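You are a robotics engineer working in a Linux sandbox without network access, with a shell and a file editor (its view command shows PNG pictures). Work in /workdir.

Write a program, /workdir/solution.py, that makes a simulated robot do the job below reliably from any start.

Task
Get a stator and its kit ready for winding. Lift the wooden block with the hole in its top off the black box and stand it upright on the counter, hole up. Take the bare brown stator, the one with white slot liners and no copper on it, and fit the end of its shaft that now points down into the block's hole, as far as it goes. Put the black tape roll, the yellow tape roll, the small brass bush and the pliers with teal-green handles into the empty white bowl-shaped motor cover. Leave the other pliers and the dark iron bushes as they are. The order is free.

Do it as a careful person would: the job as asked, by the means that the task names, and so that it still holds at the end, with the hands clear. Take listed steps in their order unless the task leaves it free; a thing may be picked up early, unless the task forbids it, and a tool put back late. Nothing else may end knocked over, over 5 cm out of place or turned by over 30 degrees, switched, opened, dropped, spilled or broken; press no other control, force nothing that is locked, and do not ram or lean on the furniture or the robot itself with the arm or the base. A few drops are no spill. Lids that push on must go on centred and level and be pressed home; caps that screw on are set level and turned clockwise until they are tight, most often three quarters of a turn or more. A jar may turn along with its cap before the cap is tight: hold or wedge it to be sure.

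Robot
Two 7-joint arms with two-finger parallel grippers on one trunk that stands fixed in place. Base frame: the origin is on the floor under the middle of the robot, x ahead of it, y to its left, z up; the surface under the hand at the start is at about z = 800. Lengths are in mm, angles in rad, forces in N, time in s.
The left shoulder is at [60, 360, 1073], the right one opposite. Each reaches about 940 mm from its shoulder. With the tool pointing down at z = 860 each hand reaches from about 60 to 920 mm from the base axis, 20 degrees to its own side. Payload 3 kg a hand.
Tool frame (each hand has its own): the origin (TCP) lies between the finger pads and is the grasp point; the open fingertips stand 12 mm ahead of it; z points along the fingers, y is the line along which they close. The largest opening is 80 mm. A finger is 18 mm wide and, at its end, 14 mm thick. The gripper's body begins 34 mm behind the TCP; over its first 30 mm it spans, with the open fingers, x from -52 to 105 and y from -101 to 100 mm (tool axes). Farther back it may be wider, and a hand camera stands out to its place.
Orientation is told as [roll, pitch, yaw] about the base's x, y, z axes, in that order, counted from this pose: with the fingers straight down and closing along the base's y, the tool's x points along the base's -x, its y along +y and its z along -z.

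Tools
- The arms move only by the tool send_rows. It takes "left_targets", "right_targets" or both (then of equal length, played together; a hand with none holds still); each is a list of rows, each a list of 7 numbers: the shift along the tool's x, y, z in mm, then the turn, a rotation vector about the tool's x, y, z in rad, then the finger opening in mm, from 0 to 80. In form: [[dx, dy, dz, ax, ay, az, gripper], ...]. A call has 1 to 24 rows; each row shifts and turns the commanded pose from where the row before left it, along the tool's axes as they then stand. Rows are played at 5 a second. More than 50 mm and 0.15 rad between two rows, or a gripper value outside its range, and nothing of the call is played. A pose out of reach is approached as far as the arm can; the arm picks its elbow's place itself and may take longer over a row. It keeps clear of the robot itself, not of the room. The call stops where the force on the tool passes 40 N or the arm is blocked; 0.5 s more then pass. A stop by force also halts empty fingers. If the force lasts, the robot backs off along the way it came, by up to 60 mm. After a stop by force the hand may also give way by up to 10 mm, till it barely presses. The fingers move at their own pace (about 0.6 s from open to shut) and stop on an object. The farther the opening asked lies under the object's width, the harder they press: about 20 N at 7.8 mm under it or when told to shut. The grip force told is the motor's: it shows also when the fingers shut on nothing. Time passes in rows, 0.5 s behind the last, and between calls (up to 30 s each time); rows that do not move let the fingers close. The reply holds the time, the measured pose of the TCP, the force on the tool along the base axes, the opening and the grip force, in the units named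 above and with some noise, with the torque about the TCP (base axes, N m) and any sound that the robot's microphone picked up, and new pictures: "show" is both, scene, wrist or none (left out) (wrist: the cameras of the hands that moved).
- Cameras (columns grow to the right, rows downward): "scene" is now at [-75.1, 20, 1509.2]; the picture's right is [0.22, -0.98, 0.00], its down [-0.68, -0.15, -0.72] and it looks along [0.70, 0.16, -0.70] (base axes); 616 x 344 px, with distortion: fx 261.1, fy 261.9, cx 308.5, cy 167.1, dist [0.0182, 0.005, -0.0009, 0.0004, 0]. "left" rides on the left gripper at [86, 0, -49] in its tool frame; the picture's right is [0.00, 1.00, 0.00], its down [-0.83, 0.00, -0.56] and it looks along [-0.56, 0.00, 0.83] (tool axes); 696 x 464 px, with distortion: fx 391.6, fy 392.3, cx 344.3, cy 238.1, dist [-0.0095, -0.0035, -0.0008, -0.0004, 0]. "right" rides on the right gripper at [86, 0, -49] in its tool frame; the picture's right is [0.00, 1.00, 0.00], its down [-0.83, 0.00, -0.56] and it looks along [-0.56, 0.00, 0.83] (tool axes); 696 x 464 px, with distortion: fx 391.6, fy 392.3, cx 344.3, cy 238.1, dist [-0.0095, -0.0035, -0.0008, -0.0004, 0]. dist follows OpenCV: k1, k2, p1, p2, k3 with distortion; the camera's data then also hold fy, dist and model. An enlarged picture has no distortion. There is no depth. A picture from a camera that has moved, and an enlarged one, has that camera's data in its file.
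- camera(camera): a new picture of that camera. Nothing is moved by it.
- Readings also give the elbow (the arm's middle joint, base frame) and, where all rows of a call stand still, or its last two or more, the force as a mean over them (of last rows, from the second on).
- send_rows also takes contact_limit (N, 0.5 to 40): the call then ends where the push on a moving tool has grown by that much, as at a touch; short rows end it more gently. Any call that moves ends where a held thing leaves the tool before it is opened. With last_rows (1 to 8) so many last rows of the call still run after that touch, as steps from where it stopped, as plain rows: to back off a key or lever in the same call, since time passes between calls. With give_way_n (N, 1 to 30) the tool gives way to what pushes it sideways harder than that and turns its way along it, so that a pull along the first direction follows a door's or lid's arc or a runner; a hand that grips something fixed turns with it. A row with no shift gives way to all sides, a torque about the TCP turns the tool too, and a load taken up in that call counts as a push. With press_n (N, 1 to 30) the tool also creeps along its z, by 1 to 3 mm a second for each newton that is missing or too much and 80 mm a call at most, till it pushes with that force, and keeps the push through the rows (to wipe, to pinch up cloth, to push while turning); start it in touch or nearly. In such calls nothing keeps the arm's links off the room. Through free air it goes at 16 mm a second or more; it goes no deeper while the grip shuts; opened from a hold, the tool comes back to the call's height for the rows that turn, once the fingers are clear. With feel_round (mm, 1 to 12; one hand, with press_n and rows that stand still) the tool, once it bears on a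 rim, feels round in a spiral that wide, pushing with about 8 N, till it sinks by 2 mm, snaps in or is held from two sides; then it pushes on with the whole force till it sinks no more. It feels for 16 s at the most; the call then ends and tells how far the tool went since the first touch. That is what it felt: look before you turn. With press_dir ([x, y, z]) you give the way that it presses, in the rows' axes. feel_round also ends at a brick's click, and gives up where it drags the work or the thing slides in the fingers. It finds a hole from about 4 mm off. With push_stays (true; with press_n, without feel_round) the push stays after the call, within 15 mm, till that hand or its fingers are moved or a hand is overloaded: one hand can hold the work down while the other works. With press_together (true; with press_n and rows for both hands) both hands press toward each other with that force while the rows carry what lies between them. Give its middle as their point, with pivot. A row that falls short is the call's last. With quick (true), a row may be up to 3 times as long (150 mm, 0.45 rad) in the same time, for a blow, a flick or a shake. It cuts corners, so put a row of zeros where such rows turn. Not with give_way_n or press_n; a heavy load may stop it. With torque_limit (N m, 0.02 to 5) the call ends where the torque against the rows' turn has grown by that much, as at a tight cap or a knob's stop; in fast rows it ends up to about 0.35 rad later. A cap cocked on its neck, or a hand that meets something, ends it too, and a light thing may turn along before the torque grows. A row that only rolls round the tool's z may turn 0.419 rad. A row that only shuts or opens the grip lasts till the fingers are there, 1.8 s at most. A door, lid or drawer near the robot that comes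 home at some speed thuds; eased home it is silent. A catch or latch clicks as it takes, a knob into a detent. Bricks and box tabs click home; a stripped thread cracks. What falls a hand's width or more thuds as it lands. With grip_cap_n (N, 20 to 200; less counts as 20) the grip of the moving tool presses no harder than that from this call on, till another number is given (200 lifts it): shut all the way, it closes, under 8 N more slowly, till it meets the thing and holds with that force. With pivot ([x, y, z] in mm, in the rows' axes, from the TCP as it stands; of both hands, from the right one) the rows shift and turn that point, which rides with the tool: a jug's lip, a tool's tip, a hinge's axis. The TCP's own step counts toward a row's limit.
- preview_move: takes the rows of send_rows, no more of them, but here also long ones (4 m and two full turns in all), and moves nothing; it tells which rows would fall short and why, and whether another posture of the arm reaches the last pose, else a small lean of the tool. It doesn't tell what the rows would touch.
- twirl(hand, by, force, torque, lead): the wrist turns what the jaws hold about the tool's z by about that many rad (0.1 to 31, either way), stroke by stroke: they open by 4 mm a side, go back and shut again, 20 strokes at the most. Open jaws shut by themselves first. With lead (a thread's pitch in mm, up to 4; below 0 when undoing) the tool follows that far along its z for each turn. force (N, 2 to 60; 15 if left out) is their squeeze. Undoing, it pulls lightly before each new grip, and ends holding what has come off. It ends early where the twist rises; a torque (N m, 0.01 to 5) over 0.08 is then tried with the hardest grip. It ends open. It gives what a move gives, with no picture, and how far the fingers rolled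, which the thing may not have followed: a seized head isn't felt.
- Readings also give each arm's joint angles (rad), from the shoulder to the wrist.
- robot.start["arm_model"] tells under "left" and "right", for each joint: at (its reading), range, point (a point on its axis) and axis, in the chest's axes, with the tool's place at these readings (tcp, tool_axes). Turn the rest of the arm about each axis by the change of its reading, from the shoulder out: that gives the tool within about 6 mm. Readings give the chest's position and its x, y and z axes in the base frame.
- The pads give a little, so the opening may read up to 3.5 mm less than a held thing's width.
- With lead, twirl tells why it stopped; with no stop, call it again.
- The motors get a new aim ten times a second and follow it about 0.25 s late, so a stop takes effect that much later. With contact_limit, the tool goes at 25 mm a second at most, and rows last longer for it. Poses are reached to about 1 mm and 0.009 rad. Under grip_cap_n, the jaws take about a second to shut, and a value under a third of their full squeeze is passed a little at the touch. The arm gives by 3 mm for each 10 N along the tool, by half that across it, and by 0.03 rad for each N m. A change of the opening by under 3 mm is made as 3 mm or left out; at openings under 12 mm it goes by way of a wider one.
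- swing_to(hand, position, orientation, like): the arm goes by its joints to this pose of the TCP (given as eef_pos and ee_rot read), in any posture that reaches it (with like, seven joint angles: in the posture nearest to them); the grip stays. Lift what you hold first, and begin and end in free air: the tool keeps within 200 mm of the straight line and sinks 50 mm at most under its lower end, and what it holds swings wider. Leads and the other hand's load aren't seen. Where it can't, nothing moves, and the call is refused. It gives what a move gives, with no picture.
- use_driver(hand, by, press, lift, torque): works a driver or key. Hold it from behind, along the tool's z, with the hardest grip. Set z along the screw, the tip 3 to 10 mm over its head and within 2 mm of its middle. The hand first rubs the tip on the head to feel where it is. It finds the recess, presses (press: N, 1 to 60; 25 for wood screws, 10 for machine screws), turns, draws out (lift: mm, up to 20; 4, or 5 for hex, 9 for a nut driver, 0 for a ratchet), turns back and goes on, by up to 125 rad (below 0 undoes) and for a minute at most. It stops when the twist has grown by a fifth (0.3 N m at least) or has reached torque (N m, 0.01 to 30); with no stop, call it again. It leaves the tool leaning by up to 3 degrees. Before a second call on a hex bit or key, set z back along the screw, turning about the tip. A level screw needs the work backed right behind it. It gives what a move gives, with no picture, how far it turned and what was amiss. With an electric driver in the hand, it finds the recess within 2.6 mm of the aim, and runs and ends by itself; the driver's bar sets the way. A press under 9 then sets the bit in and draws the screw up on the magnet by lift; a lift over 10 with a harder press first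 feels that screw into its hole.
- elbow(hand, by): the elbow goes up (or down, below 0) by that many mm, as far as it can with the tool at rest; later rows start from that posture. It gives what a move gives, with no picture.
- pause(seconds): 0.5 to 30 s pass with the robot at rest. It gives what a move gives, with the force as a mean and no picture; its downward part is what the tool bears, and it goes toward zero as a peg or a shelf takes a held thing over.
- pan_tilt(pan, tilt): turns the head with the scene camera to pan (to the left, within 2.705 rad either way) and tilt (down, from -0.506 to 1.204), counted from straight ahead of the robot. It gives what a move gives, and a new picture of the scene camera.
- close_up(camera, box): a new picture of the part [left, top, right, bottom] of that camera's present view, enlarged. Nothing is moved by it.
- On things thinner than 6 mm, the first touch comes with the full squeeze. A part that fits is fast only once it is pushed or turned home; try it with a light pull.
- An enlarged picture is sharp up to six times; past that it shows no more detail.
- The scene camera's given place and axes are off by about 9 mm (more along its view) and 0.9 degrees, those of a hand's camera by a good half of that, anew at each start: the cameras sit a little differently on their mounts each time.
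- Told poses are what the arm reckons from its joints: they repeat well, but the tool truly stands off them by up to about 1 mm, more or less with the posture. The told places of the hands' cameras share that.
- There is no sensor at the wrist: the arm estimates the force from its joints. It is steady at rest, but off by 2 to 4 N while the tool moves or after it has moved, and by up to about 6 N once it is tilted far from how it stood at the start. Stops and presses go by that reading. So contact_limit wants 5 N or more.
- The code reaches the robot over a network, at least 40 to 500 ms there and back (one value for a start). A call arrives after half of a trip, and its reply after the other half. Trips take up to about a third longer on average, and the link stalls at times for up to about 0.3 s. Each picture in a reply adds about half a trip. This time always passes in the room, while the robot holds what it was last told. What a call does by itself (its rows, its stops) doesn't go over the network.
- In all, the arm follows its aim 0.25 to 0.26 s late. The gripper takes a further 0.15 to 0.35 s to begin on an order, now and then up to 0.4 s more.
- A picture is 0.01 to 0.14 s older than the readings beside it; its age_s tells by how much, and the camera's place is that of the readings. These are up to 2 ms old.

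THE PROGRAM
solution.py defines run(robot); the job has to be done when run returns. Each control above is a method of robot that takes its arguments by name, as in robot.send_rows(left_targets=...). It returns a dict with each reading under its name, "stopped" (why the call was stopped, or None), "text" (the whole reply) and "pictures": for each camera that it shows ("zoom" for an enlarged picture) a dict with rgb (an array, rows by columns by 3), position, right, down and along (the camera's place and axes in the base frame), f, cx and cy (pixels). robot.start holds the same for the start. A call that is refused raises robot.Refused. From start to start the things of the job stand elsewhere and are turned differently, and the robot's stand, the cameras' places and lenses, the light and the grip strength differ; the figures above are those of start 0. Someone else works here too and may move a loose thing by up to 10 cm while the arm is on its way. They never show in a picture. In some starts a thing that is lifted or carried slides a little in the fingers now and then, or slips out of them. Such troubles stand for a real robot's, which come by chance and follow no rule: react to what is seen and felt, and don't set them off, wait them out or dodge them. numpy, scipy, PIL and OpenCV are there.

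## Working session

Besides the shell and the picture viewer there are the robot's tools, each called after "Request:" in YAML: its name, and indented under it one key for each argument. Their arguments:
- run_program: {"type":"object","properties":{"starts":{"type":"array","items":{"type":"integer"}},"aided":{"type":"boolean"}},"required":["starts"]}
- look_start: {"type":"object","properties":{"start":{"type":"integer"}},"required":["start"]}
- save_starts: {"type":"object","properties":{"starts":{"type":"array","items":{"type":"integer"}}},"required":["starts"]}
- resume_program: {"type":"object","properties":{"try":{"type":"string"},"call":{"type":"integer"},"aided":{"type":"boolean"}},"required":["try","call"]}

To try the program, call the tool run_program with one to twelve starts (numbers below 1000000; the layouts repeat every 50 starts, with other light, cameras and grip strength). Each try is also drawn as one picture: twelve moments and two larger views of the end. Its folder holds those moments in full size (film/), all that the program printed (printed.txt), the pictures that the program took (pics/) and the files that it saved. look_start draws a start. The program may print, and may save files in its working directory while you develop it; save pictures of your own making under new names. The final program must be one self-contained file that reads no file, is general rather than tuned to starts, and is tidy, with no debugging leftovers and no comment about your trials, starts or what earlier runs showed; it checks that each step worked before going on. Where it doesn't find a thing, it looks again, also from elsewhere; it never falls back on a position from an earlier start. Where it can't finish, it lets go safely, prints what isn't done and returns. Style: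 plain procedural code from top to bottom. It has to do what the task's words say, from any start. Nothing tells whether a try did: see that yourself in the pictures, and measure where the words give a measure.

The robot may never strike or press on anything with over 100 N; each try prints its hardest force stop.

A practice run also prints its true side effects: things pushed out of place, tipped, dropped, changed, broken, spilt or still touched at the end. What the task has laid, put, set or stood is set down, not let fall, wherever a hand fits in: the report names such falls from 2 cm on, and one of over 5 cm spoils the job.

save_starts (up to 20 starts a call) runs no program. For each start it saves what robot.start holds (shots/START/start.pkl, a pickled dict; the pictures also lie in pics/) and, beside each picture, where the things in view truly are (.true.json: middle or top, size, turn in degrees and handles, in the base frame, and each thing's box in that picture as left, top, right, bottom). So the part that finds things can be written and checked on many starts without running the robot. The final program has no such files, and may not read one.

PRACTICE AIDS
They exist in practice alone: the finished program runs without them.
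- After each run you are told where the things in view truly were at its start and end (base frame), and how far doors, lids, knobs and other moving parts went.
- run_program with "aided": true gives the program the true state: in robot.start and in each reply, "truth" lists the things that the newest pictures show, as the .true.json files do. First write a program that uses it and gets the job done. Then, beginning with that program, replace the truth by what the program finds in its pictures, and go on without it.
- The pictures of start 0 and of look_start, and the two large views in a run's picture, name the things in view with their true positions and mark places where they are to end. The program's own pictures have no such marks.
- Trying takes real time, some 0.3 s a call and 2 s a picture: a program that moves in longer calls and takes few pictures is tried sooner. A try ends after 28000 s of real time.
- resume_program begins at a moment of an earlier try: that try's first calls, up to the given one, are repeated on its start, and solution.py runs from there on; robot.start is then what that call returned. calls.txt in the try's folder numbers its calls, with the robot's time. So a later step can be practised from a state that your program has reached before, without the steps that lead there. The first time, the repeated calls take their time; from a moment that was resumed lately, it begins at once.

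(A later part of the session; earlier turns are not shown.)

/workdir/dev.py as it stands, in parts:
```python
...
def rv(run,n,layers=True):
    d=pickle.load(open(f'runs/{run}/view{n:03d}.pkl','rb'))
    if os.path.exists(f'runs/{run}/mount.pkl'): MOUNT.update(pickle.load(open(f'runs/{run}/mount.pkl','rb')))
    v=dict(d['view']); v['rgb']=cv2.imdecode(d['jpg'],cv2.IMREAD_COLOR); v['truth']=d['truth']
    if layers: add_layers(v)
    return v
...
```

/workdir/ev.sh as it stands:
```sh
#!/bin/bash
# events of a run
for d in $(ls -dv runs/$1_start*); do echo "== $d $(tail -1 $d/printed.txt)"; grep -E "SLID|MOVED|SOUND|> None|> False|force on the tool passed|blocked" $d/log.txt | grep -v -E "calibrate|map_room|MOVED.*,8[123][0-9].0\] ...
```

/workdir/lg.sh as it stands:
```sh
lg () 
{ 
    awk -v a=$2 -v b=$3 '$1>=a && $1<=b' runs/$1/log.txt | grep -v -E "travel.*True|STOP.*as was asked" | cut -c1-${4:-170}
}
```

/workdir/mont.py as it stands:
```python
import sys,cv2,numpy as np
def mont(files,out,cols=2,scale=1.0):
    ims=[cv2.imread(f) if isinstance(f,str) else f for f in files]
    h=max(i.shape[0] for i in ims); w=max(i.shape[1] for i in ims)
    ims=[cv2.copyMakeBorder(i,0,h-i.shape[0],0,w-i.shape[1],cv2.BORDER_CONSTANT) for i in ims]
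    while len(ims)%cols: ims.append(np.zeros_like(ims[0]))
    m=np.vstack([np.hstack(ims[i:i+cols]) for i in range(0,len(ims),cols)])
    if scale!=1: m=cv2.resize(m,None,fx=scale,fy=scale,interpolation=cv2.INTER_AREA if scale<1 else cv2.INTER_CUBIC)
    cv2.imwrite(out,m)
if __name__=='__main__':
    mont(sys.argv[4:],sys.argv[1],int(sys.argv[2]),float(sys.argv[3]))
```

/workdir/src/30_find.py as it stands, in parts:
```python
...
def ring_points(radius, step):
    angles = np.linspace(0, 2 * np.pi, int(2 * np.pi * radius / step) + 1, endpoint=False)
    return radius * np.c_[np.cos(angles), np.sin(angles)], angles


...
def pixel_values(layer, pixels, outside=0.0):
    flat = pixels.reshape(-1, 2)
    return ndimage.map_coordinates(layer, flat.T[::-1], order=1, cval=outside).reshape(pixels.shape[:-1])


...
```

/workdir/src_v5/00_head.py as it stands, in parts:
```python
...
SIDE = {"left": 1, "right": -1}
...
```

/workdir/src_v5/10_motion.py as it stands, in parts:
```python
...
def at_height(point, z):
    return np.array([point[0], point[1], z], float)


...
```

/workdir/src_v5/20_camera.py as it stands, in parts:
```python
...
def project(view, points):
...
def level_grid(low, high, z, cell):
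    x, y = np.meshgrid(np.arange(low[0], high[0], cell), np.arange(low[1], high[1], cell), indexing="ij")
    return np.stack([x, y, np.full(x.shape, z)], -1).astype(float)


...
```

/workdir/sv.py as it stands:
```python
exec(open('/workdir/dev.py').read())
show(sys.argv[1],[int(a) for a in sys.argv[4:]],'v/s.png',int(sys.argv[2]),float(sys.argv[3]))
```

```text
truly, at the end (base frame, mm): wooden stator stand middle [403.0, -227.0, 850.0], turned -90.0 degrees; bare stator middle [404.0, -228.0, 931.0], turned -178.0 degrees; stator stand hole top [403.0, -227.0, 869.0], turned -90.0 degrees; insulating tape roll middle [571.0, 79.0, 828.0], turned 12.0 degrees; spare cover top [593.0, 68.0, 807.0], turned -91.0 degrees; yellow tape roll middle [622.0, 58.0, 823.0], turned -92.0 degrees; teal nose pliers middle [604.0, 56.0, 853.0], turned 89.0 degrees; bottle cap middle [397.0, 647.0, 1093.0], turned -30.0 degrees; slate fan motor shaft middle [568.0, 505.0, 920.0], turned to 0.0 degrees (shut 0.0, open 360.0); water bottle middle [397.0, 647.0, 949.0], turned -30.0 degrees; gold fan motor shaft middle [585.0, 302.0, 879.0], turned to 0.0 degrees (shut 0.0, open 360.0); red nose pliers handle middle [396.0, 419.0, 805.0], turned to 2.0 degrees (shut 0.0, open 34.0); red nose pliers middle [405.0, 395.0, 805.0], turned -15.0 degrees; pink combination pliers middle [378.0, 506.0, 807.0], turned -19.0 degrees; pink combination pliers handle middle [367.0, 539.0, 807.0], turned to 5.0 degrees (shut 0.0, open 34.0)
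truly, parts that move: gold fan motor shaft turns from 0 (shut) to 360 (open) degrees: 0 at the start, 0 to 0 on the way, 0 at the end; slate fan motor shaft turns from 0 (shut) to 360 (open) degrees: 0 at the start, 0 to 0 on the way, 0 at the end; teal nose pliers handle turns from 0 (shut) to 34 (open) degrees: 1 at the start, -0 to 1.2 on the way, -0 at the end; brown fan motor shaft turns from 0 (shut) to 360 (open) degrees: 0 at the start, 0 to 0 on the way, 0 at the end; red nose pliers handle turns from 0 (shut) to 34 (open) degrees: 2 at the start, 2 to 2 on the way, 2 at the end; capacitor drawer slides from 0 (shut) to 300 (open) mm: 0 at the start, 0 to 0 on the way, 0 at the end; bearing drawer slides from 0 (shut) to 300 (open) mm: 0 at the start, 0 to 0 on the way, 0 at the end; tool drawer slides from 0 (shut) to 300 (open) mm: 0 at the start, 0 to 0 on the way, 0 at the end
All done.

start 104: the program ran to its end; ended at 356 s after 170 calls; force stops 0; side effects: none; picture: runs/023_start104/film.png
truly, at the start (base frame, mm): wooden stator stand middle [610.0, -230.0, 905.0], turned -90.0 degrees; bare stator middle [392.0, 90.0, 866.0], turned -82.0 degrees; stator stand hole top [610.0, -230.0, 924.0], turned -90.0 degrees; insulating tape roll middle [507.0, 331.0, 809.0], turned -90.0 degrees; spare cover top [640.0, 70.0, 807.0], turned -90.0 degrees; yellow tape roll middle [490.0, 210.0, 809.0], turned -90.0 degrees; brass shaft bush middle [566.0, -109.0, 807.0], turned 19.0 degrees; teal nose pliers middle [450.0, 365.0, 808.0], turned -5.0 degrees; gold fan motor shaft middle [635.0, 302.0, 879.0], turned to 0.0 degrees (shut 0.0, open 360.0); brown fan motor shaft middle [799.0, -135.0, 895.0], turned to 0.0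 degrees (shut 0.0, open 360.0); black ballast box middle [610.0, -230.0, 827.0], turned -90.0 degrees; slate fan motor shaft middle [618.0, 505.0, 920.0], turned to 0.0 degrees (shut 0.0, open 360.0); wound stator middle [806.0, 151.0, 879.0], turned -80.0 degrees; gold fan motor middle [635.0, 302.0, 833.0], turned -70.0 degrees; brown fan motor middle [799.0, -135.0, 842.0], turned -90.0 degrees; wound stator middle [802.0, 342.0, 879.0], turned -80.0 degrees
truly, at the end (base frame, mm): wooden stator stand middle [450.0, -229.0, 850.0], turned -90.0 degrees; bare stator middle [453.0, -228.0, 931.0], turned 136.0 degrees; stator stand hole top [450.0, -229.0, 869.0], turned -90.0 degrees; insulating tape roll middle [623.0, 84.0, 827.0], turned -19.0 degrees; spare cover top [639.0, 67.0, 807.0], turned -93.0 degrees; yellow tape roll middle [668.0, 56.0, 823.0], turned 7.0 degrees; brass shaft bush middle [616.0, 35.0, 820.0], turned -23.0 degrees; teal nose pliers middle [645.0, 47.0, 853.0], turned 55.0 degrees; bottle cap middle [447.0, 647.0, 1093.0], turned -30.0 degrees; water bottle middle [447.0, 647.0, 949.0], turned -30.0 degrees; slate fan motor shaft middle [618.0, 505.0, 920.0], turned to 0.0 degrees (shut 0.0, open 360.0); red nose pliers handle middle [446.0, 419.0, 805.0], turned to 2.0 degrees (shut 0.0, open 34.0); red nose pliers middle [455.0, 395.0, 805.0], turned -15.0 degrees; pink combination pliers middle [428.0, 506.0, 807.0], turned -19.0 degrees; pink combination pliers handle middle [417.0, 539.0, 807.0], turned to 5.0 degrees (shut 0.0, open 34.0); gold fan motor shaft middle [635.0, 302.0, 879.0], turned to 0.0 degrees (shut 0.0, open 360.0)
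truly, parts that move: gold fan motor shaft turns from 0 (shut) to 360 (open) degrees: 0 at the start, 0 to 0 on the way, 0 at the end; brown fan motor shaft turns from 0 (shut) to 360 (open) degrees: 0 at the start, 0 to 0 on the way, 0 at the end; slate fan motor shaft turns from 0 (shut) to 360 (open) degrees: 0 at the start, 0 to 0 on the way, 0 at the end; teal nose pliers handle turns from 0 (shut) to 34 (open) degrees: 1 at the start, 0.1 to 1.6 on the way, 1.6 at the end; red nose pliers handle turns from 0 (shut) to 34 (open) degrees: 2 at the start, 2 to 2 on the way, 2 at the end; pink combination pliers handle turns from 0 (shut) to 34 (open) degrees: 5 at the start, 5 to 5 on the way, 5 at the end; capacitor drawer slides from 0 (shut) to 300 (open) mm: 0 at the start, 0 to 0 on the way, 0 at the end; bearing drawer slides from 0 (shut) to 300 (open) mm: 0 at the start, 0 to 0 on the way, 0 at the end
All done.

start 105: the program ran to its end; ended at 410 s after 177 calls; force stops 0; side effects: none; picture: runs/023_start105/film.png
truly, at the start (base frame, mm): wooden stator stand middle [610.0, -230.0, 905.0], turned -90.0 degrees; bare stator middle [392.0, 90.0, 866.0], turned -82.0 degrees; stator stand hole top [610.0, -230.0, 924.0], turned -90.0 degrees; insulating tape roll middle [507.0, 331.0, 809.0], turned -90.0 degrees; spare cover top [640.0, 70.0, 807.0], turned -90.0 degrees; yellow tape roll middle [518.0, 129.0, 809.0], turned -14.0 degrees; brass shaft bush middle [523.0, 3.0, 807.0], turned -151.0 degrees; teal nose pliers middle [450.0, 365.0, 808.0], turned -5.0 degrees; gold fan motor shaft middle [635.0, 302.0, 879.0], turned to 0.0 degrees (shut 0.0, open 360.0); brown fan motor shaft middle [799.0, -135.0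, 895.0], turned to 0.0 degrees (shut 0.0, open 360.0); slate fan motor shaft middle [618.0, 505.0, 920.0], turned to 0.0 degrees (shut 0.0, open 360.0); black ballast box middle [610.0, -230.0, 827.0], turned -90.0 degrees; gold fan motor middle [635.0, 302.0, 833.0], turned -70.0 degrees; wound stator middle [806.0, 151.0, 879.0], turned -80.0 degrees; wound stator middle [802.0, 342.0, 879.0], turned -80.0 degrees; bottle cap middle [447.0, 647.0, 1093.0], turned -30.0 degrees
truly, at the end (base frame, mm): wooden stator stand middle [444.0, -229.0, 850.0], turned -90.0 degrees; bare stator middle [445.0, -229.0, 931.0], turned -148.0 degrees; stator stand hole top [444.0, -229.0, 869.0], turned -90.0 degrees; insulating tape roll middle [616.0, 72.0, 827.0], turned 17.0 degrees; spare cover top [640.0, 68.0, 807.0], turned -93.0 degrees; yellow tape roll middle [667.0, 74.0, 823.0], turned 28.0 degrees; brass shaft bush middle [633.0, 30.0, 823.0], turned 164.0 degrees; teal nose pliers middle [652.0, 56.0, 854.0], turned 97.0 degrees; bottle cap middle [447.0, 647.0, 1093.0], turned -30.0 degrees; water bottle middle [447.0, 647.0, 949.0], turned -30.0 degrees; slate fan motor shaft middle [618.0, 505.0, 920.0], turned to 0.0 degrees (shut 0.0, open 360.0); red nose pliers handle middle [446.0, 419.0, 805.0], turned to 2.0 degrees (shut 0.0, open 34.0); red nose pliers middle [455.0, 395.0, 805.0], turned -15.0 degrees; pink combination pliers middle [428.0, 506.0, 807.0], turned -19.0 degrees; pink combination pliers handle middle [417.0, 539.0, 807.0], turned to 5.0 degrees (shut 0.0, open 34.0); gold fan motor shaft middle [635.0, 302.0, 879.0], turned to -0.0 degrees (shut 0.0, open 360.0)
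truly, parts that move: gold fan motor shaft turns from 0 (shut) to 360 (open) degrees: 0 at the start, 0 to 0 on the way, -0 at the end; brown fan motor shaft turns from 0 (shut) to 360 (open) degrees: 0 at the start, 0 to 0 on the way, 0 at the end; slate fan motor shaft turns from 0 (shut) to 360 (open) degrees: 0 at the start, 0 to 0 on the way, 0 at the end; teal nose pliers handle turns from 0 (shut) to 34 (open) degrees: 1 at the start, -0 to 1.9 on the way, 1.9 at the end; red nose pliers handle turns from 0 (shut) to 34 (open) degrees: 2 at the start, 2 to 2 on the way, 2 at the end; pink combination pliers handle turns from 0 (shut) to 34 (open) degrees: 5 at the start, 5 to 5 on the way, 5 at the end; bearing drawer slides from 0 (shut) to 300 (open) mm: 0 at the start, 0 to 0 on the way, 0 at the end; capacitor drawer slides from 0 (shut) to 300 (open) mm: 0 at the start, 0 to 0 on the way, 0 at the end
All done.

start 106: the program ran to its end; ended at 382 s after 170 calls; force stops 0; side effects: none; picture: runs/023_start106/film.png
truly, at the start (base frame, mm): wooden stator stand middle [610.0, -230.0, 905.0], turned -90.0 degrees; bare stator middle [392.0, 90.0, 866.0], turned -82.0 degrees; stator stand hole top [610.0, -230.0, 924.0], turned -90.0 degrees; insulating tape roll middle [507.0, 331.0, 809.0], turned -90.0 degrees; spare cover top [640.0, 70.0, 807.0], turned -90.0 degrees; yellow tape roll middle [531.0, 148.0, 809.0], turned 75.0 degrees; brass shaft bush middle [559.0, -55.0, 807.0], turned -91.0 degrees; teal nose pliers middle [450.0, 365.0, 808.0], turned -5.0 degrees; gold fan motor shaft middle [635.0, 302.0, 879.0], turned to 0.0 degrees (shut 0.0, open 360.0); gold fan motor middle [635.0, 302.0, 833.0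], turned -70.0 degrees; slate fan motor shaft middle [618.0, 505.0, 920.0], turned to 0.0 degrees (shut 0.0, open 360.0); wound stator middle [806.0, 151.0, 879.0], turned -80.0 degrees; wound stator middle [802.0, 342.0, 879.0], turned -80.0 degrees; threading wire middle [693.0, 179.0, 805.0], turned -90.0 degrees; cardboard sheet middle [722.0, 212.0, 801.0], turned -90.0 degrees; spare motor cover middle [640.0, 70.0, 833.0], turned -90.0 degrees
truly, at the end (base frame, mm): wooden stator stand middle [450.0, -227.0, 850.0], turned -90.0 degrees; bare stator middle [452.0, -227.0, 931.0], turned -149.0 degrees; stator stand hole top [450.0, -227.0, 869.0], turned -90.0 degrees; insulating tape roll middle [662.0, 75.0, 830.0], turned -127.0 degrees; spare cover top [638.0, 71.0, 807.0], turned -93.0 degrees; yellow tape roll middle [608.0, 63.0, 822.0], turned -54.0 degrees; brass shaft bush middle [641.0, 106.0, 819.0], turned -33.0 degrees; teal nose pliers middle [619.0, 72.0, 853.0], turned -42.0 degrees; bottle cap middle [447.0, 647.0, 1093.0], turned -30.0 degrees; water bottle middle [447.0, 647.0, 949.0], turned -30.0 degrees; slate fan motor shaft middle [618.0, 505.0, 920.0], turned to 0.0 degrees (shut 0.0, open 360.0); red nose pliers handle middle [446.0, 419.0, 805.0], turned to 2.0 degrees (shut 0.0, open 34.0); red nose pliers middle [455.0, 395.0, 805.0], turned -15.0 degrees; pink combination pliers middle [428.0, 506.0, 807.0], turned -19.0 degrees; pink combination pliers handle middle [417.0, 539.0, 807.0], turned to 5.0 degrees (shut 0.0, open 34.0); gold fan motor shaft middle [635.0, 302.0, 879.0], turned to 0.0 degrees (shut 0.0, open 360.0)
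truly, parts that move: gold fan motor shaft turns from 0 (shut) to 360 (open) degrees: 0 at the start, 0 to 0 on the way, 0 at the end; slate fan motor shaft turns from 0 (shut) to 360 (open) degrees: 0 at the start, 0 to 0 on the way, 0 at the end; brown fan motor shaft turns from 0 (shut) to 360 (open) degrees: 0 at the start, 0 to 0 on the way, 0 at the end; teal nose pliers handle turns from 0 (shut) to 34 (open) degrees: 1 at the start, -0 to 1.6 on the way, 1.6 at the end; red nose pliers handle turns from 0 (shut) to 34 (open) degrees: 2 at the start, 2 to 2 on the way, 2 at the end; pink combination pliers handle turns from 0 (shut) to 34 (open) degrees: 5 at the start, 5 to 5 on the way, 5 at the end; capacitor drawer slides from 0 (shut) to 300 (open) mm: 0 at the start, 0 to 0 on the way, 0 at the end; bearing drawer slides from 0 (shut) to 300 (open) mm: 0 at the start, 0 to 0 on the way, 0 at the end
All done.

start 107: the program ran to its end; ended at 1321 s after 653 calls; force stops 0; side effects: none; picture: runs/023_start107/film.png
truly, at the start (base frame, mm): wooden stator stand middle [610.0, -230.0, 905.0], turned -90.0 degrees; bare stator middle [392.0, 90.0, 866.0], turned -82.0 degrees; stator stand hole top [610.0, -230.0, 924.0], turned -90.0 degrees; insulating tape roll middle [507.0, 331.0, 809.0], turned -90.0 degrees; spare cover top [640.0, 70.0, 807.0], turned -90.0 degrees; yellow tape roll middle [490.0, 210.0, 809.0], turned -90.0 degrees; brass shaft bush middle [530.0, 83.0, 807.0], turned 33.0 degrees; teal nose pliers middle [450.0, 365.0, 808.0], turned -5.0 degrees; gold fan motor shaft middle [635.0, 302.0, 879.0], turned to 0.0 degrees (shut 0.0, open 360.0); yellow screwdriver middle [435.0, 273.0, 812.0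], turned 85.0 degrees; teal nose pliers handle middle [433.0, 388.0, 816.0], turned to 1.0 degrees (shut 0.0, open 34.0); red nose pliers middle [455.0, 395.0, 805.0], turned -15.0 degrees; slate fan motor shaft middle [618.0, 505.0, 920.0], turned to 0.0 degrees (shut 0.0, open 360.0); red nose pliers handle middle [446.0, 419.0, 805.0], turned to 2.0 degrees (shut 0.0, open 34.0); gold fan motor middle [635.0, 302.0, 833.0], turned -70.0 degrees; bottle cap middle [447.0, 647.0, 1093.0], turned -30.0 degrees
truly, at the end (base frame, mm): wooden stator stand middle [453.0, -226.0, 850.0], turned -90.0 degrees; bare stator middle [455.0, -225.0, 931.0], turned 137.0 degrees; stator stand hole top [453.0, -226.0, 869.0], turned -90.0 degrees; insulating tape roll middle [507.0, 331.0, 809.0], turned -90.0 degrees; spare cover top [640.0, 66.0, 807.0], turned -90.0 degrees; yellow tape roll middle [642.0, 34.0, 823.0], turned -90.0 degrees; brass shaft bush middle [531.0, 83.0, 807.0], turned 33.0 degrees; teal nose pliers middle [450.0, 365.0, 808.0], turned -5.0 degrees; bottle cap middle [447.0, 647.0, 1093.0], turned -30.0 degrees; water bottle middle [447.0, 647.0, 949.0], turned -30.0 degrees; slate fan motor shaft middle [618.0, 505.0, 920.0], turned to 0.0 degrees (shut 0.0, open 360.0); teal nose pliers handle middle [433.0, 388.0, 816.0], turned to 1.0 degrees (shut 0.0, open 34.0); red nose pliers handle middle [446.0, 419.0, 805.0], turned to 2.0 degrees (shut 0.0, open 34.0); red nose pliers middle [455.0, 395.0, 805.0], turned -15.0 degrees; pink combination pliers middle [428.0, 506.0, 807.0], turned -19.0 degrees; pink combination pliers handle middle [417.0, 539.0, 807.0], turned to 5.0 degrees (shut 0.0, open 34.0)
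truly, parts that move: gold fan motor shaft turns from 0 (shut) to 360 (open) degrees: 0 at the start, 0 to 0 on the way, 0 at the end; teal nose pliers handle turns from 0 (shut) to 34 (open) degrees: 1 at the start, 1 to 1 on the way, 1 at the end; slate fan motor shaft turns from 0 (shut) to 360 (open) degrees: 0 at the start, 0 to 0 on the way, 0 at the end; red nose pliers handle turns from 0 (shut) to 34 (open) degrees: 2 at the start, 2 to 2 on the way, 2 at the end; brown fan motor shaft turns from 0 (shut) to 360 (open) degrees: 0 at the start, 0 to 0 on the way, 0 at the end; pink combination pliers handle turns from 0 (shut) to 34 (open) degrees: 5 at the start, 5 to 5 on the way, 5 at the end; capacitor drawer slides from 0 (shut) to 300 (open) mm: 0 at the start, 0 to 0 on the way, 0 at the end; tool drawer slides from 0 (shut) to 300 (open) mm: 0 at the start, 0 to 0 on the way, 0 at the end
Not done, or not seen to be done: black tape, bush, pliers

start 108: the program ran to its end; ended at 374 s after 166 calls; force stops 0; side effects: none; picture: runs/023_start108/film.png
truly, at the start (base frame, mm): wooden stator stand middle [810.0, -230.0, 905.0], turned -90.0 degrees; bare stator middle [592.0, 90.0, 866.0], turned -82.0 degrees; stator stand hole top [810.0, -230.0, 924.0], turned -90.0 degrees; insulating tape roll middle [707.0, 331.0, 809.0], turned -90.0 degrees; spare cover top [840.0, 70.0, 807.0], turned -90.0 degrees; yellow tape roll middle [690.0, 210.0, 809.0], turned -90.0 degrees; brass shaft bush middle [636.0, -68.0, 807.0], turned 81.0 degrees; teal nose pliers middle [650.0, 365.0, 808.0], turned -5.0 degrees; yellow screwdriver middle [635.0, 273.0, 812.0], turned 85.0 degrees
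truly, at the end (base frame, mm): wooden stator stand middle [638.0, -170.0, 850.0], turned -90.0 degrees; bare stator middle [636.0, -172.0, 931.0], turned -148.0 degrees; insulating tape roll middle [835.0, 56.0, 825.0], turned 134.0 degrees; spare cover top [833.0, 77.0, 807.0], turned -84.0 degrees; yellow tape roll middle [820.0, 105.0, 823.0], turned -34.0 degrees; brass shaft bush middle [871.0, 72.0, 820.0], turned -83.0 degrees; teal nose pliers middle [848.0, 86.0, 853.0], turned 169.0 degrees; bottle cap middle [647.0, 647.0, 1093.0], turned -30.0 degrees
truly, parts that move: brown fan motor shaft turns from 0 (shut) to 360 (open) degrees: 0 at the start, 0 to 0 on the way, 0 at the end; slate fan motor shaft turns from 0 (shut) to 360 (open) degrees: 0 at the start, 0 to 0 on the way, 0 at the end; gold fan motor shaft turns from 0 (shut) to 360 (open) degrees: 0 at the start, 0 to 0 on the way, 0 at the end; teal nose pliers handle turns from 0 (shut) to 34 (open) degrees: 1 at the start, -0 to 1.1 on the way, 0.8 at the end; red nose pliers handle turns from 0 (shut) to 34 (open) degrees: 2 at the start, 2 to 2 on the way, 2 at the end; capacitor drawer slides from 0 (shut) to 300 (open) mm: 0 at the start, 0 to 0 on the way, 0 at the end; bearing drawer slides from 0 (shut) to 300 (open) mm: 0 at the start, 0 to 0 on the way, 0 at the end; tool drawer slides from 0 (shut) to 300 (open) mm: 0 at the start, 0 to 0 on the way, 0 at the end
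All done.

start 109: the program ran to its end; ended at 373 s after 151 calls; force stops 0; side effects: none; picture: runs/023_start109/film.png
truly, at the start (base frame, mm): wooden stator stand middle [660.0, -230.0, 905.0], turned -90.0 degrees; bare stator middle [442.0, 90.0, 866.0], turned -82.0 degrees; stator stand hole top [660.0, -230.0, 924.0], turned -90.0 degrees; insulating tape roll middle [557.0, 331.0, 809.0], turned -90.0 degrees; spare cover top [690.0, 70.0, 807.0], turned -90.0 degrees; yellow tape roll middle [540.0, 210.0, 809.0], turned -90.0 degrees; brass shaft bush middle [583.0, 155.0, 807.0], turned -147.0 degrees; teal nose pliers middle [500.0, 365.0, 808.0], turned -5.0 degrees; black ballast box middle [660.0, -230.0, 827.0], turned -90.0 degrees; bottle cap middle [497.0, 647.0, 1093.0], turned -30.0 degrees; yellow screwdriver middle [485.0, 273.0, 812.0], turned 85.0 degrees; brown fan motor shaft middle [849.0, -135.0, 895.0], turned to 0.0 degrees (shut 0.0, open 360.0); gold fan motor shaft middle [685.0, 302.0, 879.0], turned to 0.0 degrees (shut 0.0, open 360.0); teal nose pliers handle middle [483.0, 388.0, 816.0], turned to 1.0 degrees (shut 0.0, open 34.0)
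truly, at the end (base frame, mm): wooden stator stand middle [502.0, -227.0, 850.0], turned -90.0 degrees; bare stator middle [504.0, -226.0, 931.0], turned -148.0 degrees; insulating tape roll middle [675.0, 82.0, 826.0], turned -21.0 degrees; spare cover top [683.0, 62.0, 807.0], turned -99.0 degrees; yellow tape roll middle [673.0, 33.0, 823.0], turned -55.0 degrees; brass shaft bush middle [658.0, 26.0, 834.0], turned -118.0 degrees; teal nose pliers middle [679.0, 45.0, 855.0], turned 41.0 degrees; bottle cap middle [497.0, 647.0, 1093.0], turned -30.0 degrees; water bottle middle [497.0, 647.0, 949.0], turned -30.0 degrees; slate fan motor shaft middle [668.0, 505.0, 920.0], turned to 0.0 degrees (shut 0.0, open 360.0); pink combination pliers middle [478.0, 506.0, 807.0], turned -19.0 degrees; red nose pliers middle [505.0, 395.0, 805.0], turned -15.0 degrees; red nose pliers handle middle [496.0, 419.0, 805.0], turned to 2.0 degrees (shut 0.0, open 34.0)
truly, parts that move: brown fan motor shaft turns from 0 (shut) to 360 (open) degrees: 0 at the start, 0 to 0 on the way, 0 at the end; gold fan motor shaft turns from 0 (shut) to 360 (open) degrees: 0 at the start, 0 to 0 on the way, 0 at the end; teal nose pliers handle turns from 0 (shut) to 34 (open) degrees: 1 at the start, -0 to 1 on the way, 0.3 at the end; slate fan motor shaft turns from 0 (shut) to 360 (open) degrees: 0 at the start, 0 to 0 on the way, 0 at the end; red nose pliers handle turns from 0 (shut) to 34 (open) degrees: 2 at the start, 2 to 2 on the way, 2 at the end; capacitor drawer slides from 0 (shut) to 300 (open) mm: 0 at the start, 0 to 0 on the way, 0 at the end; bearing drawer slides from 0 (shut) to 300 (open) mm: 0 at the start, 0 to 0 on the way, 0 at the end; tool drawer slides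 from 0 (shut) to 300 (open) mm: 0 at the start, 0 to 0 on the way, 0 at the end
All done.

start 110: the program ran to its end; ended at 388 s after 158 calls; force stops 0; side effects: none; picture: runs/023_start110/film.png
truly, at the start (base frame, mm): wooden stator stand middle [660.0, -230.0, 905.0], turned -90.0 degrees; bare stator middle [442.0, 91.0, 866.0], turned -82.0 degrees; stator stand hole top [660.0, -230.0, 924.0], turned -90.0 degrees; insulating tape roll middle [557.0, 331.0, 809.0], turned -90.0 degrees; spare cover top [690.0, 70.0, 807.0], turned -90.0 degrees; yellow tape roll middle [540.0, 210.0, 809.0], turned -90.0 degrees; brass shaft bush middle [589.0, -85.0, 807.0], turned 41.0 degrees; teal nose pliers middle [500.0, 365.0, 808.0], turned -5.0 degrees; bottle cap middle [497.0, 647.0, 1093.0], turned -30.0 degrees; gold fan motor shaft middle [685.0, 302.0, 879.0], turned to 0.0 degrees (shut 0.0, open 360.0); black ballast box middle [660.0, -230.0, 827.0], turned -90.0 degrees; slate fan motor shaft middle [668.0, 505.0, 920.0], turned to 0.0 degrees (shut 0.0, open 360.0); teal nose pliers handle middle [483.0, 388.0, 816.0], turned to 1.0 degrees (shut 0.0, open 34.0); yellow screwdriver middle [485.0, 273.0, 812.0], turned 85.0 degrees; red nose pliers middle [505.0, 395.0, 805.0], turned -15.0 degrees; brown fan motor shaft middle [849.0, -135.0, 895.0], turned to 0.0 degrees (shut 0.0, open 360.0)
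truly, at the end (base frame, mm): wooden stator stand middle [502.0, -226.0, 850.0], turned -90.0 degrees; bare stator middle [502.0, -227.0, 931.0], turned -149.0 degrees; insulating tape roll middle [669.0, 74.0, 826.0], turned 23.0 degrees; spare cover top [690.0, 70.0, 807.0], turned -90.0 degrees; yellow tape roll middle [718.0, 83.0, 823.0], turned 71.0 degrees; brass shaft bush middle [709.0, 41.0, 819.0], turned 50.0 degrees; teal nose pliers middle [707.0, 60.0, 853.0], turned 97.0 degrees; bottle cap middle [497.0, 647.0, 1093.0], turned -30.0 degrees; water bottle middle [497.0, 647.0, 949.0], turned -30.0 degrees; slate fan motor shaft middle [668.0, 505.0, 920.0], turned to 0.0 degrees (shut 0.0, open 360.0); pink combination pliers middle [478.0, 506.0, 807.0], turned -19.0 degrees; red nose pliers middle [505.0, 395.0, 805.0], turned -15.0 degrees; red nose pliers handle middle [496.0, 419.0, 805.0], turned to 2.0 degrees (shut 0.0, open 34.0)
truly, parts that move: gold fan motor shaft turns from 0 (shut) to 360 (open) degrees: 0 at the start, 0 to 0 on the way, 0 at the end; slate fan motor shaft turns from 0 (shut) to 360 (open) degrees: 0 at the start, 0 to 0 on the way, 0 at the end; teal nose pliers handle turns from 0 (shut) to 34 (open) degrees: 1 at the start, -0 to 1.3 on the way, 1.3 at the end; brown fan motor shaft turns from 0 (shut) to 360 (open) degrees: 0 at the start, 0 to 0 on the way, 0 at the end; red nose pliers handle turns from 0 (shut) to 34 (open) degrees: 2 at the start, 2 to 2 on the way, 2 at the end; capacitor drawer slides from 0 (shut) to 300 (open) mm: 0 at the start, 0 to 0 on the way, 0 at the end; bearing drawer slides from 0 (shut) to 300 (open) mm: 0 at the start, 0 to 0 on the way, 0 at the end; tool drawer slides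 from 0 (shut) to 300 (open) mm: 0 at the start, 0 to 0 on the way, 0 at the end
All done.

start 111: the program ran to its end; ended at 328 s after 161 calls; force stops 0; side effects: none; picture: runs/023_start111/film.png
truly, at the start (base frame, mm): wooden stator stand middle [560.0, -230.0, 905.0], turned -90.0 degrees; bare stator middle [342.0, 91.0, 866.0], turned -82.0 degrees; stator stand hole top [560.0, -230.0, 924.0], turned -90.0 degrees; insulating tape roll middle [457.0, 331.0, 809.0], turned -90.0 degrees; spare cover top [590.0, 70.0, 807.0], turned -90.0 degrees; yellow tape roll middle [476.0, 79.0, 809.0], turned 153.0 degrees; brass shaft bush middle [485.0, -82.0, 807.0], turned -116.0 degrees; teal nose pliers middle [400.0, 365.0, 808.0], turned -5.0 degrees; black ballast box middle [560.0, -230.0, 827.0], turned -90.0 degrees; brown fan motor shaft middle [749.0, -135.0, 895.0], turned to 0.0 degrees (shut 0.0, open 360.0); gold fan motor shaft middle [585.0, 302.0, 879.0], turned to 0.0 degrees (shut 0.0, open 360.0); brown fan motor middle [749.0, -135.0, 842.0], turned -90.0 degrees; spare motor cover middle [590.0, 70.0, 833.0], turned -90.0 degrees; wound stator middle [756.0, 151.0, 879.0], turned -80.0 degrees; gold fan motor middle [585.0, 302.0, 833.0], turned -70.0 degrees; slate fan motor shaft middle [568.0, 505.0, 920.0], turned to 0.0 degrees (shut 0.0, open 360.0)
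truly, at the end (base frame, mm): wooden stator stand middle [402.0, -229.0, 850.0], turned -90.0 degrees; bare stator middle [404.0, -229.0, 931.0], turned -162.0 degrees; stator stand hole top [402.0, -229.0, 869.0], turned -90.0 degrees; insulating tape roll middle [568.0, 72.0, 827.0], turned 19.0 degrees; spare cover top [593.0, 71.0, 807.0], turned -89.0 degrees; yellow tape roll middle [624.0, 67.0, 823.0], turned 145.0 degrees; brass shaft bush middle [599.0, 37.0, 819.0], turned -107.0 degrees; teal nose pliers middle [608.0, 54.0, 851.0], turned 86.0 degrees; bottle cap middle [397.0, 647.0, 1093.0], turned -30.0 degrees; slate fan motor shaft middle [568.0, 505.0, 920.0], turned to 0.0 degrees (shut 0.0, open 360.0); water bottle middle [397.0, 647.0, 949.0], turned -30.0 degrees; gold fan motor shaft middle [585.0, 302.0, 879.0], turned to 0.0 degrees (shut 0.0, open 360.0); red nose pliers handle middle [396.0, 419.0, 805.0], turned to 2.0 degrees (shut 0.0, open 34.0); red nose pliers middle [405.0, 395.0, 805.0], turned -15.0 degrees; pink combination pliers middle [378.0, 506.0, 807.0], turned -19.0 degrees; pink combination pliers handle middle [367.0, 539.0, 807.0], turned to 5.0 degrees (shut 0.0, open 34.0)
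truly, parts that move: brown fan motor shaft turns from 0 (shut) to 360 (open) degrees: 0 at the start, 0 to 0 on the way, 0 at the end; gold fan motor shaft turns from 0 (shut) to 360 (open) degrees: 0 at the start, 0 to 0 on the way, 0 at the end; slate fan motor shaft turns from 0 (shut) to 360 (open) degrees: 0 at the start, 0 to 0 on the way, 0 at the end; teal nose pliers handle turns from 0 (shut) to 34 (open) degrees: 1 at the start, 0.4 to 1.4 on the way, 1.4 at the end; red nose pliers handle turns from 0 (shut) to 34 (open) degrees: 2 at the start, 2 to 2 on the way, 2 at the end; capacitor drawer slides from 0 (shut) to 300 (open) mm: 0 at the start, 0 to 0 on the way, 0 at the end; bearing drawer slides from 0 (shut) to 300 (open) mm: 0 at the start, 0 to 0 on the way, 0 at the end; tool drawer slides from 0 (shut) to 300 (open) mm: 0 at the start, 0 to 0 on the way, 0 at the end
All done.
```

```bash
cd /workdir && source lg.sh; lg 023_start107 0 220 190 | head -70; ./ev.sh 023 6 | grep -v start107 | head -60
```

```text
46 calibrate [[view1,view13]] -> None {left=[-1.36,-2.41,-11.2,0.00,0.01,0.01] right=[1.09,1.79,7.4,-0.01,0.01,-0.00]}
46 find [[view1,view13],cover] -> {score=0.22 at=[640.5,69.0,863.0]} TRUE [640.0, 70.0, 807.0] -90.0 None
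46 find [[view1,view13],yellow tape] -> {score=0.35 at=[490.5,209.5,818.0]} TRUE [490.0, 210.0, 809.0] -90.0 0
46 find [[view1,view13],black tape] -> None TRUE [507.0, 331.0, 809.0] -90.0 0
46 find [[view1,view13],bush] -> {score=0.36 at=[530.0,82.5,814.0]} TRUE [530.0, 83.0, 807.0] 33.0 0
46 find [[view1,view13],pliers] -> None TRUE [450.0, 365.0, 808.0] -5.0 18
46 find [[view1,view13],block] -> {score=0.57 at=[610.5,-230.0,955.0] axis=[0.00,0.00,1.00] yaw=1.57} TRUE [610.0, -230.0, 905.0] -90.0 0
46 upright_stator [[view1,view2,view3,view4,view5,view6,view7,view8,view9,view10,view11,view12,view13],[610.5,-230.0,987.5]] -> {score=0.02 at=[621.3,-210.1,989.1] axis=[-0.03,-0.05,1.00]} T
46 find [[view1,view13],stator] -> {score=0.28 at=[393.0,95.2,856.5] axis=[0.09,-0.49,0.87]} TRUE [392.0, 90.0, 866.0] -82.0 31
46 map_room [[view1,view13]] -> None 
46 plan_grasp [yellow tape] -> [2.58,right,1.57,0.00,0] 
46 plan_grasp [bush] -> [1.72,left,-3.14,0.00,0] 
46 plan_grasp [bush] -> [1.72,left,-3.14,0.00,0] 
79 find [[view14],bush] -> None TRUE [530.0, 83.0, 807.0] 33.0 0
79 find_again [view14,bush] -> None TRUE [530.0, 83.0, 807.0] 33.0 0
81 take [bush] -> None 
81 put_away [bush] -> False 
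96 find [[view15,view17],bush] -> None TRUE [530.0, 83.0, 807.0] 33.0 0
143 find [[view18,view29],bush] -> {score=0.34 at=[530.5,82.5,814.0]} TRUE [530.0, 83.0, 807.0] 33.0 0
143 plan_grasp [bush] -> [1.74,left,-3.14,0.00,0] 
149 find [[view30],bush] -> None TRUE [530.0, 83.0, 807.0] 33.0 0
149 find_again [view30,bush] -> None TRUE [530.0, 83.0, 807.0] 33.0 0
150 take [bush] -> None 
150 put_away [bush] -> False 
166 find [[view31,view33],bush] -> None TRUE [530.0, 83.0, 807.0] 33.0 0
213 find [[view34,view45],bush] -> {score=0.32 at=[530.0,82.5,814.0]} TRUE [530.0, 83.0, 807.0] 33.0 0
213 plan_grasp [bush] -> [1.72,left,-3.14,0.00,0] 
218 find [[view46],bush] -> None TRUE [530.0, 83.0, 807.0] 33.0 0
218 find_again [view46,bush] -> None TRUE [530.0, 83.0, 807.0] 33.0 0
220 take [bush] -> None 
220 put_away [bush] -> False 
== runs/023_start100 All done.
170   MOVED brass shaft bush [637.0,40.0,841.0] [639.0,33.0,820.0] 8.0 103 
288 find [[view37],cover] -> None TRUE [641.0, 69.0, 807.0] -92.0 None
== runs/023_start101 All done.
154 find [[view23],bush] -> None TRUE [584.0, 101.0, 807.0] 174.0 0
154 find_again [view23,bush] -> None TRUE [584.0, 101.0, 807.0] 174.0 0
156 take [bush] -> None 
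156 put_away [bush] -> False 
180 find [[view28],bush] -> None TRUE [584.0, 101.0, 807.0] 174.0 0
180 find_again [view28,bush] -> None TRUE [584.0, 101.0, 807.0] 174.0 0
== runs/023_start102 All done.
278   SLID teal nose pliers [-49.1,8.9,3.73] [-49.1,7.6,-1.26] -71.0 32 [621.0,82.0,854.0]
== runs/023_start103 All done.
83 find [[view15],yellow tape] -> None TRUE [474.0, 102.0, 809.0] 79.0 0
83 find_again [view15,yellow tape] -> None TRUE [474.0, 102.0, 809.0] 79.0 0
84 take [yellow tape] -> None 
84 put_away [yellow tape] -> False 
110 find [[view20],yellow tape] -> None TRUE [474.0, 102.0, 809.0] 79.0 0
110 find_again [view20,yellow tape] -> None TRUE [474.0, 102.0, 809.0] 79.0 0
== runs/023_start104 All done.
160   MOVED brass shaft bush [566.0,-109.0,807.0] [474.0,-76.0,807.0] 8.0 0 
167 take [bush] -> None 
167 put_away [bush] -> False 
212   MOVED brass shaft bush [624.0,43.0,841.0] [619.0,35.0,820.0] -21.0 103 
322   SLID teal nose pliers [47.9,-8.9,4.5] [47.8,-7.5,-2.29] 59.0 31 [642.0,46.0,856.0]
== runs/023_start105 All done.
230   SLID bare stator [2.01,0.23,46.1] [8.7,0.79,47.6] -83.0 24 [392.0,84.0,869.0]
235 seat_stator [] -> False 
375   SLID teal nose pliers [48.9,-8.8,4.7] [48.0,-8.2,-3.79] 100.0 30 [651.0,55.0,856.0]
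== runs/023_start106 All done.
180   MOVED brass shaft bush [559.0,-55.0,807.0] [511.0,-85.0,807.0] -77.0 0 
185 take [bush] -> None 
185 put_away [bush] -> False 
216   MOVED brass shaft bush [511.0,-85.0,807.0] [512.0,-81.0,807.0] -51.0 0 
337   SLID teal nose pliers [-47.2,9.0,4.5] [-46.5,7.6,-3.43] -40.0 30 [619.0,73.0,857.0]
46 find [[view1,view13],black tape] -> None TRUE [507.0, 331.0, 809.0] -90.0 0
46 find [[view1,view13],pliers] -> None TRUE [450.0, 365.0, 808.0] -5.0 18
79 find [[view14],bush] -> None TRUE [530.0, 83.0, 807.0] 33.0 0
79 find_again [view14,bush] -> None TRUE [530.0, 83.0, 807.0] 33.0 0
81 take [bush] -> None 
81 put_away [bush] -> False 
== runs/023_start108 All done.
180   MOVED brass shaft bush [636.0,-68.0,807.0] [635.0,-64.0,807.0] 66.0 0 
291   SLID bare stator [1.57,-0.17,45.1] [4.6,-0.15,45.5] -147.0 2 [636.0,-173.0,935.0]
334   SLID teal nose pliers [-48.8,9.5,3.45] [-48.3,8.2,-3.61] 170.0 35 [847.0,87.0,853.0]
== runs/023_start109 All done.
240   SLID bare stator [0.96,-0.39,44.8] [-1.30,-1.00,46.2] -148.0 1 [481.0,-85.0,1011.0]
337   SLID teal nose pliers [-47.4,8.2,12.1] [-47.3,8.0,2.47] 40.0 29 [678.0,40.0,857.0]
== runs/023_start110 All done.
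157   SLID insulating tape roll [-1.07,22.0,4.7] [2.22,21.1,4.7] 18.0 0 [672.0,84.0,920.0]
340   SLID teal nose pliers [48.3,-7.8,3.20] [46.4,-10.6,4.5] 102.0 22 [687.0,84.0,919.0]
346   SLID teal nose pliers [46.4,-10.6,4.5] [47.0,-8.8,0.65] 99.0 32 [705.0,57.0,861.0]
348   SLID teal nose pliers [47.0,-8.8,0.65] [46.7,-8.6,-1.97] 100.0 31 [705.0,58.0,856.0]
== runs/023_start111 All done.
82 find [[view15],yellow tape] -> None TRUE [476.0, 79.0, 809.0] 153.0 0
82 find_again [view15,yellow tape] -> None TRUE [476.0, 79.0, 809.0] 153.0 0
84 take [yellow tape] -> None 
84 put_away [yellow tape] -> False 
298   SLID teal nose pliers [-47.8,8.4,5.8] [-47.6,8.0,-0.60] 90.0 31 [606.0,50.0,858.0]
```

```bash
cd /workdir && python3 sv.py 023_start107 3 0.62 2 4 8 10 14 16; for d in runs/023_*; do echo $d $(grep calibrate $d/log.txt | cut -c40-); done
```

```text
runs/023_start100 left=[-0.13,-4.3,9.3,0.00,0.01,0.01] right=[0.01,-2.83,0.19,-0.01,-0.00,0.00]}
runs/023_start101 left=[4.9,-1.63,-5.2,0.01,-0.00,0.01] right=[-4.7,-2.88,-7.6,0.00,-0.00,0.01]}
runs/023_start102 left=[3.58,2.36,-4.1,-0.00,0.01,-0.00] right=[-5.4,4.8,-20.6,0.00,-0.00,-0.01]}
runs/023_start103 left=[1.54,-5.8,-7.0,-0.00,0.01,-0.00] right=[-3.38,2.89,-1.76,-0.01,0.00,-0.00]}
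runs/023_start104 left=[-0.62,-1.07,3.63,-0.00,-0.00,0.01] right=[-0.99,3.63,-0.80,0.00,0.01,0.01]}
runs/023_start105 left=[-3.45,1.63,0.02,0.01,-0.00,0.01] right=[-5.6,3.60,11.5,-0.00,0.01,-0.00]}
runs/023_start106 left=[5.4,1.33,7.0,0.00,-0.00,-0.00] right=[-1.20,3.45,0.56,0.00,-0.00,0.00]}
runs/023_start107 left=[-1.36,-2.41,-11.2,0.00,0.01,0.01] right=[1.09,1.79,7.4,-0.01,0.01,-0.00]}
runs/023_start108 left=[-2.18,-0.63,0.20,0.00,0.00,-0.00] right=[-2.05,2.43,-1.59,0.01,0.01,0.00]}
runs/023_start109 left=[-2.30,1.85,-2.12,-0.01,0.00,-0.00] right=[0.84,-1.70,-4.3,-0.01,0.00,-0.01]}
runs/023_start110 left=[1.57,-2.25,9.4,0.00,-0.00,-0.00] right=[2.41,0.55,12.3,-0.00,-0.01,0.01]}
runs/023_start111 left=[1.42,0.35,-7.5,0.01,-0.01,0.00] right=[3.18,-0.73,-0.56,-0.01,0.01,-0.00]}
```

View /workdir/v/s.png

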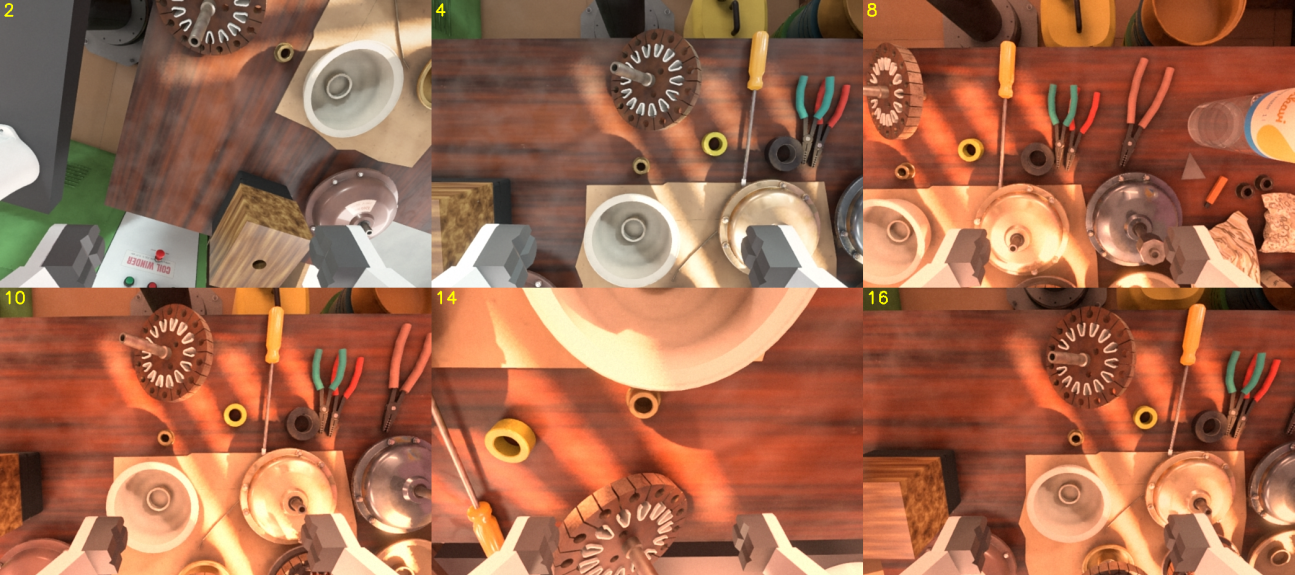

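```bash
cd /workdir && cat > t19.py <<'P'
exec(open('dev.py').read())
from multiprocessing import Pool
def lc(v,pts):
    p=project(v,pts); ok=(p[:,0]>2)&(p[:,0]<693)&(p[:,1]>2)&(p[:,1]<461)
    return np.stack([pixel_values(v['log'][...,c],p[ok]) for c in range(3)],1), ok
def rw(L): 
    if len(L)==0: return np.full(3,np.nan)
    return np.array([np.median(L[:,0]-L[:,1]),np.median(L[:,1]-L[:,2]),np.median(L[:,1])])
def one(run):
    out={}
    V=[rv(run,n) for n in range(1,14)]
    T={}
    for v in V:
        for t in v['truth'] or []: T[t['name']]=np.array(t.get('centre',t.get('top')),float)
    for h in SIDE:
        F=[];C=[];W=[];B=[];P=[]
        for v in V:
            if v['hand']!=h: continue
            m=cv2.erode(1-v['room'],np.ones((25,25)))>0.5
            F.append(rw(v['log'][m]))
            c=np.c_[ring_points(68,4)[0],np.zeros(107)][:]+at_height(T['spare cover'],863)
            L,ok=lc(v,c); s=pixel_values(v['room'],project(v,c[ok]))>0.99; L=L[s]; C.append(L[L.max(1)<np.log(258)])
            c=ring_points(23,3)[0]; c=np.c_[c,np.zeros(len(c))]+at_height(T['insulating tape roll'],818)
            L,ok=lc(v,c); s=pixel_values(v['room'],project(v,c[ok]))>0.99; B.append(L[s])
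            g=level_grid(T['bare stator'][:2]+[-40,-200],T['bare stator'][:2]+[150,330],800,5).reshape(-1,3)
            L,ok=lc(v,g); s=pixel_values(v['room'],project(v,g[ok]))>0.99; W.append(L[s])
        F=np.array(F)
        out[h]=dict(f=np.median(F,0),fs=F.std(0),c=rw(np.vstack(C)),b=rw(np.vstack(B)),w=rw(np.vstack(W)))
    return run,out
runs={}
for d in sorted(glob.glob('runs/0*_start*')):
    if os.path.exists(d+'/view013.pkl') and int(d[5:8])>=12: runs[int(d.split('start')[1])]=d[5:]
with Pool(8) as p: R=p.map(one,[runs[s] for s in sorted(runs)])
pickle.dump(R,open('v/cast.pkl','wb'))
print(len(R))
A={k:np.array([o[h][k] for r,o in R for h in SIDE]) for k in ('f','fs','c','b','w')}
for k in A: print(k,'mean',np.nanmean(A[k],0).round(3),'sd',np.nanstd(A[k],0).round(3),'min',np.nanmin(A[k],0),'max',np.nanmax(A[k],0))
for k in 'cbw':
    for j in (0,1):
        ok=~np.isnan(A[k][:,j]); a,b=np.polyfit(A['f'][ok,j],A[k][ok,j],1); print(k,j,'slope %.2f resid %.3f'%(a,np.std(A[k][ok,j]-a*A['f'][ok,j])), 'slope1 resid %.3f'%np.std(A[k][ok,j]-A['f'][ok,j]))
N=[(r,h) for r,o in R for h in SIDE]
for i in np.argsort(-np.abs(A['f'][:,:2]-np.median(A['f'][:,:2],0)).max(1))[:10]: print(N[i],*[A[k][i] for k in 'fcbw'])
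P
nproc; OMP_NUM_THREADS=1 python3 t19.py
```

```text
2
59
f mean [-0.   -0.01  4.84] sd [0.04 0.03 0.19] min [-0.11 -0.09  4.43] max [0.34 0.19 5.42]
fs mean [0.01 0.01 0.11] sd [0.   0.   0.04] min [0.   0.   0.04] max [0.02 0.02 0.19]
c mean [0.01 0.04 5.42] sd [0.03 0.02 0.06] min [-0.08 -0.04  5.08] max [0.09 0.09 5.53]
b mean [ 0.08 -0.    4.33] sd [0.04 0.03 0.09] min [-0.05 -0.08  3.96] max [0.43 0.22 4.67]
w mean [0.35 0.16 4.52] sd [0.04 0.03 0.09] min [0.25 0.08 4.15] max [0.69 0.38 4.81]
c 0 slope 0.96 resid 0.005 slope1 resid 0.005
c 1 slope 1.02 resid 0.004 slope1 resid 0.004
b 0 slope 1.04 resid 0.013 slope1 resid 0.013
b 1 slope 1.09 resid 0.011 slope1 resid 0.011
w 0 slope 1.01 resid 0.011 slope1 resid 0.011
w 1 slope 1.09 resid 0.009 slope1 resid 0.009
('023_start107', 'left') [0.34 0.19 4.92] [nan nan nan] [0.43 0.22 4.31] [0.69 0.38 4.5 ]
('014_start1', 'left') [-0.11 -0.09  4.86] [-0.08 -0.04  5.45] [-0.05 -0.08  4.41] [0.25 0.08 4.58]
('014_start7', 'left') [-0.09 -0.05  4.96] [-0.07 -0.    5.45] [-0.02 -0.04  4.35] [0.27 0.12 4.52]
('014_start1', 'right') [-0.08 -0.04  5.23] [-0.06  0.01  5.4 ] [ 0.01 -0.04  4.29] [0.26 0.12 4.52]
('023_start104', 'left') [0.07 0.03 4.83] [0.09 0.09 5.44] [0.14 0.05 4.29] [0.43 0.21 4.5 ]
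('017_start35', 'left') [0.06 0.03 4.72] [0.08 0.08 5.41] [0.14 0.05 4.32] [0.42 0.21 4.51]
('017_start36', 'right') [-0.05 -0.02  4.86] [-0.03  0.02  5.46] [ 0.05 -0.03  4.39] [0.29 0.13 4.64]
('016_start19', 'left') [0.05 0.02 4.72] [0.06 0.07 5.42] [0.12 0.04 4.33] [0.4  0.2  4.52]
('016_start26', 'left') [0.05 0.03 4.77] [0.06 0.07 5.42] [0.12 0.04 4.33] [0.4  0.2  4.53]
('015_start14', 'left') [-0.05 -0.04  4.95] [-0.04  0.01  5.48] [ 0.02 -0.02  4.42] [0.3  0.14 4.61]
```

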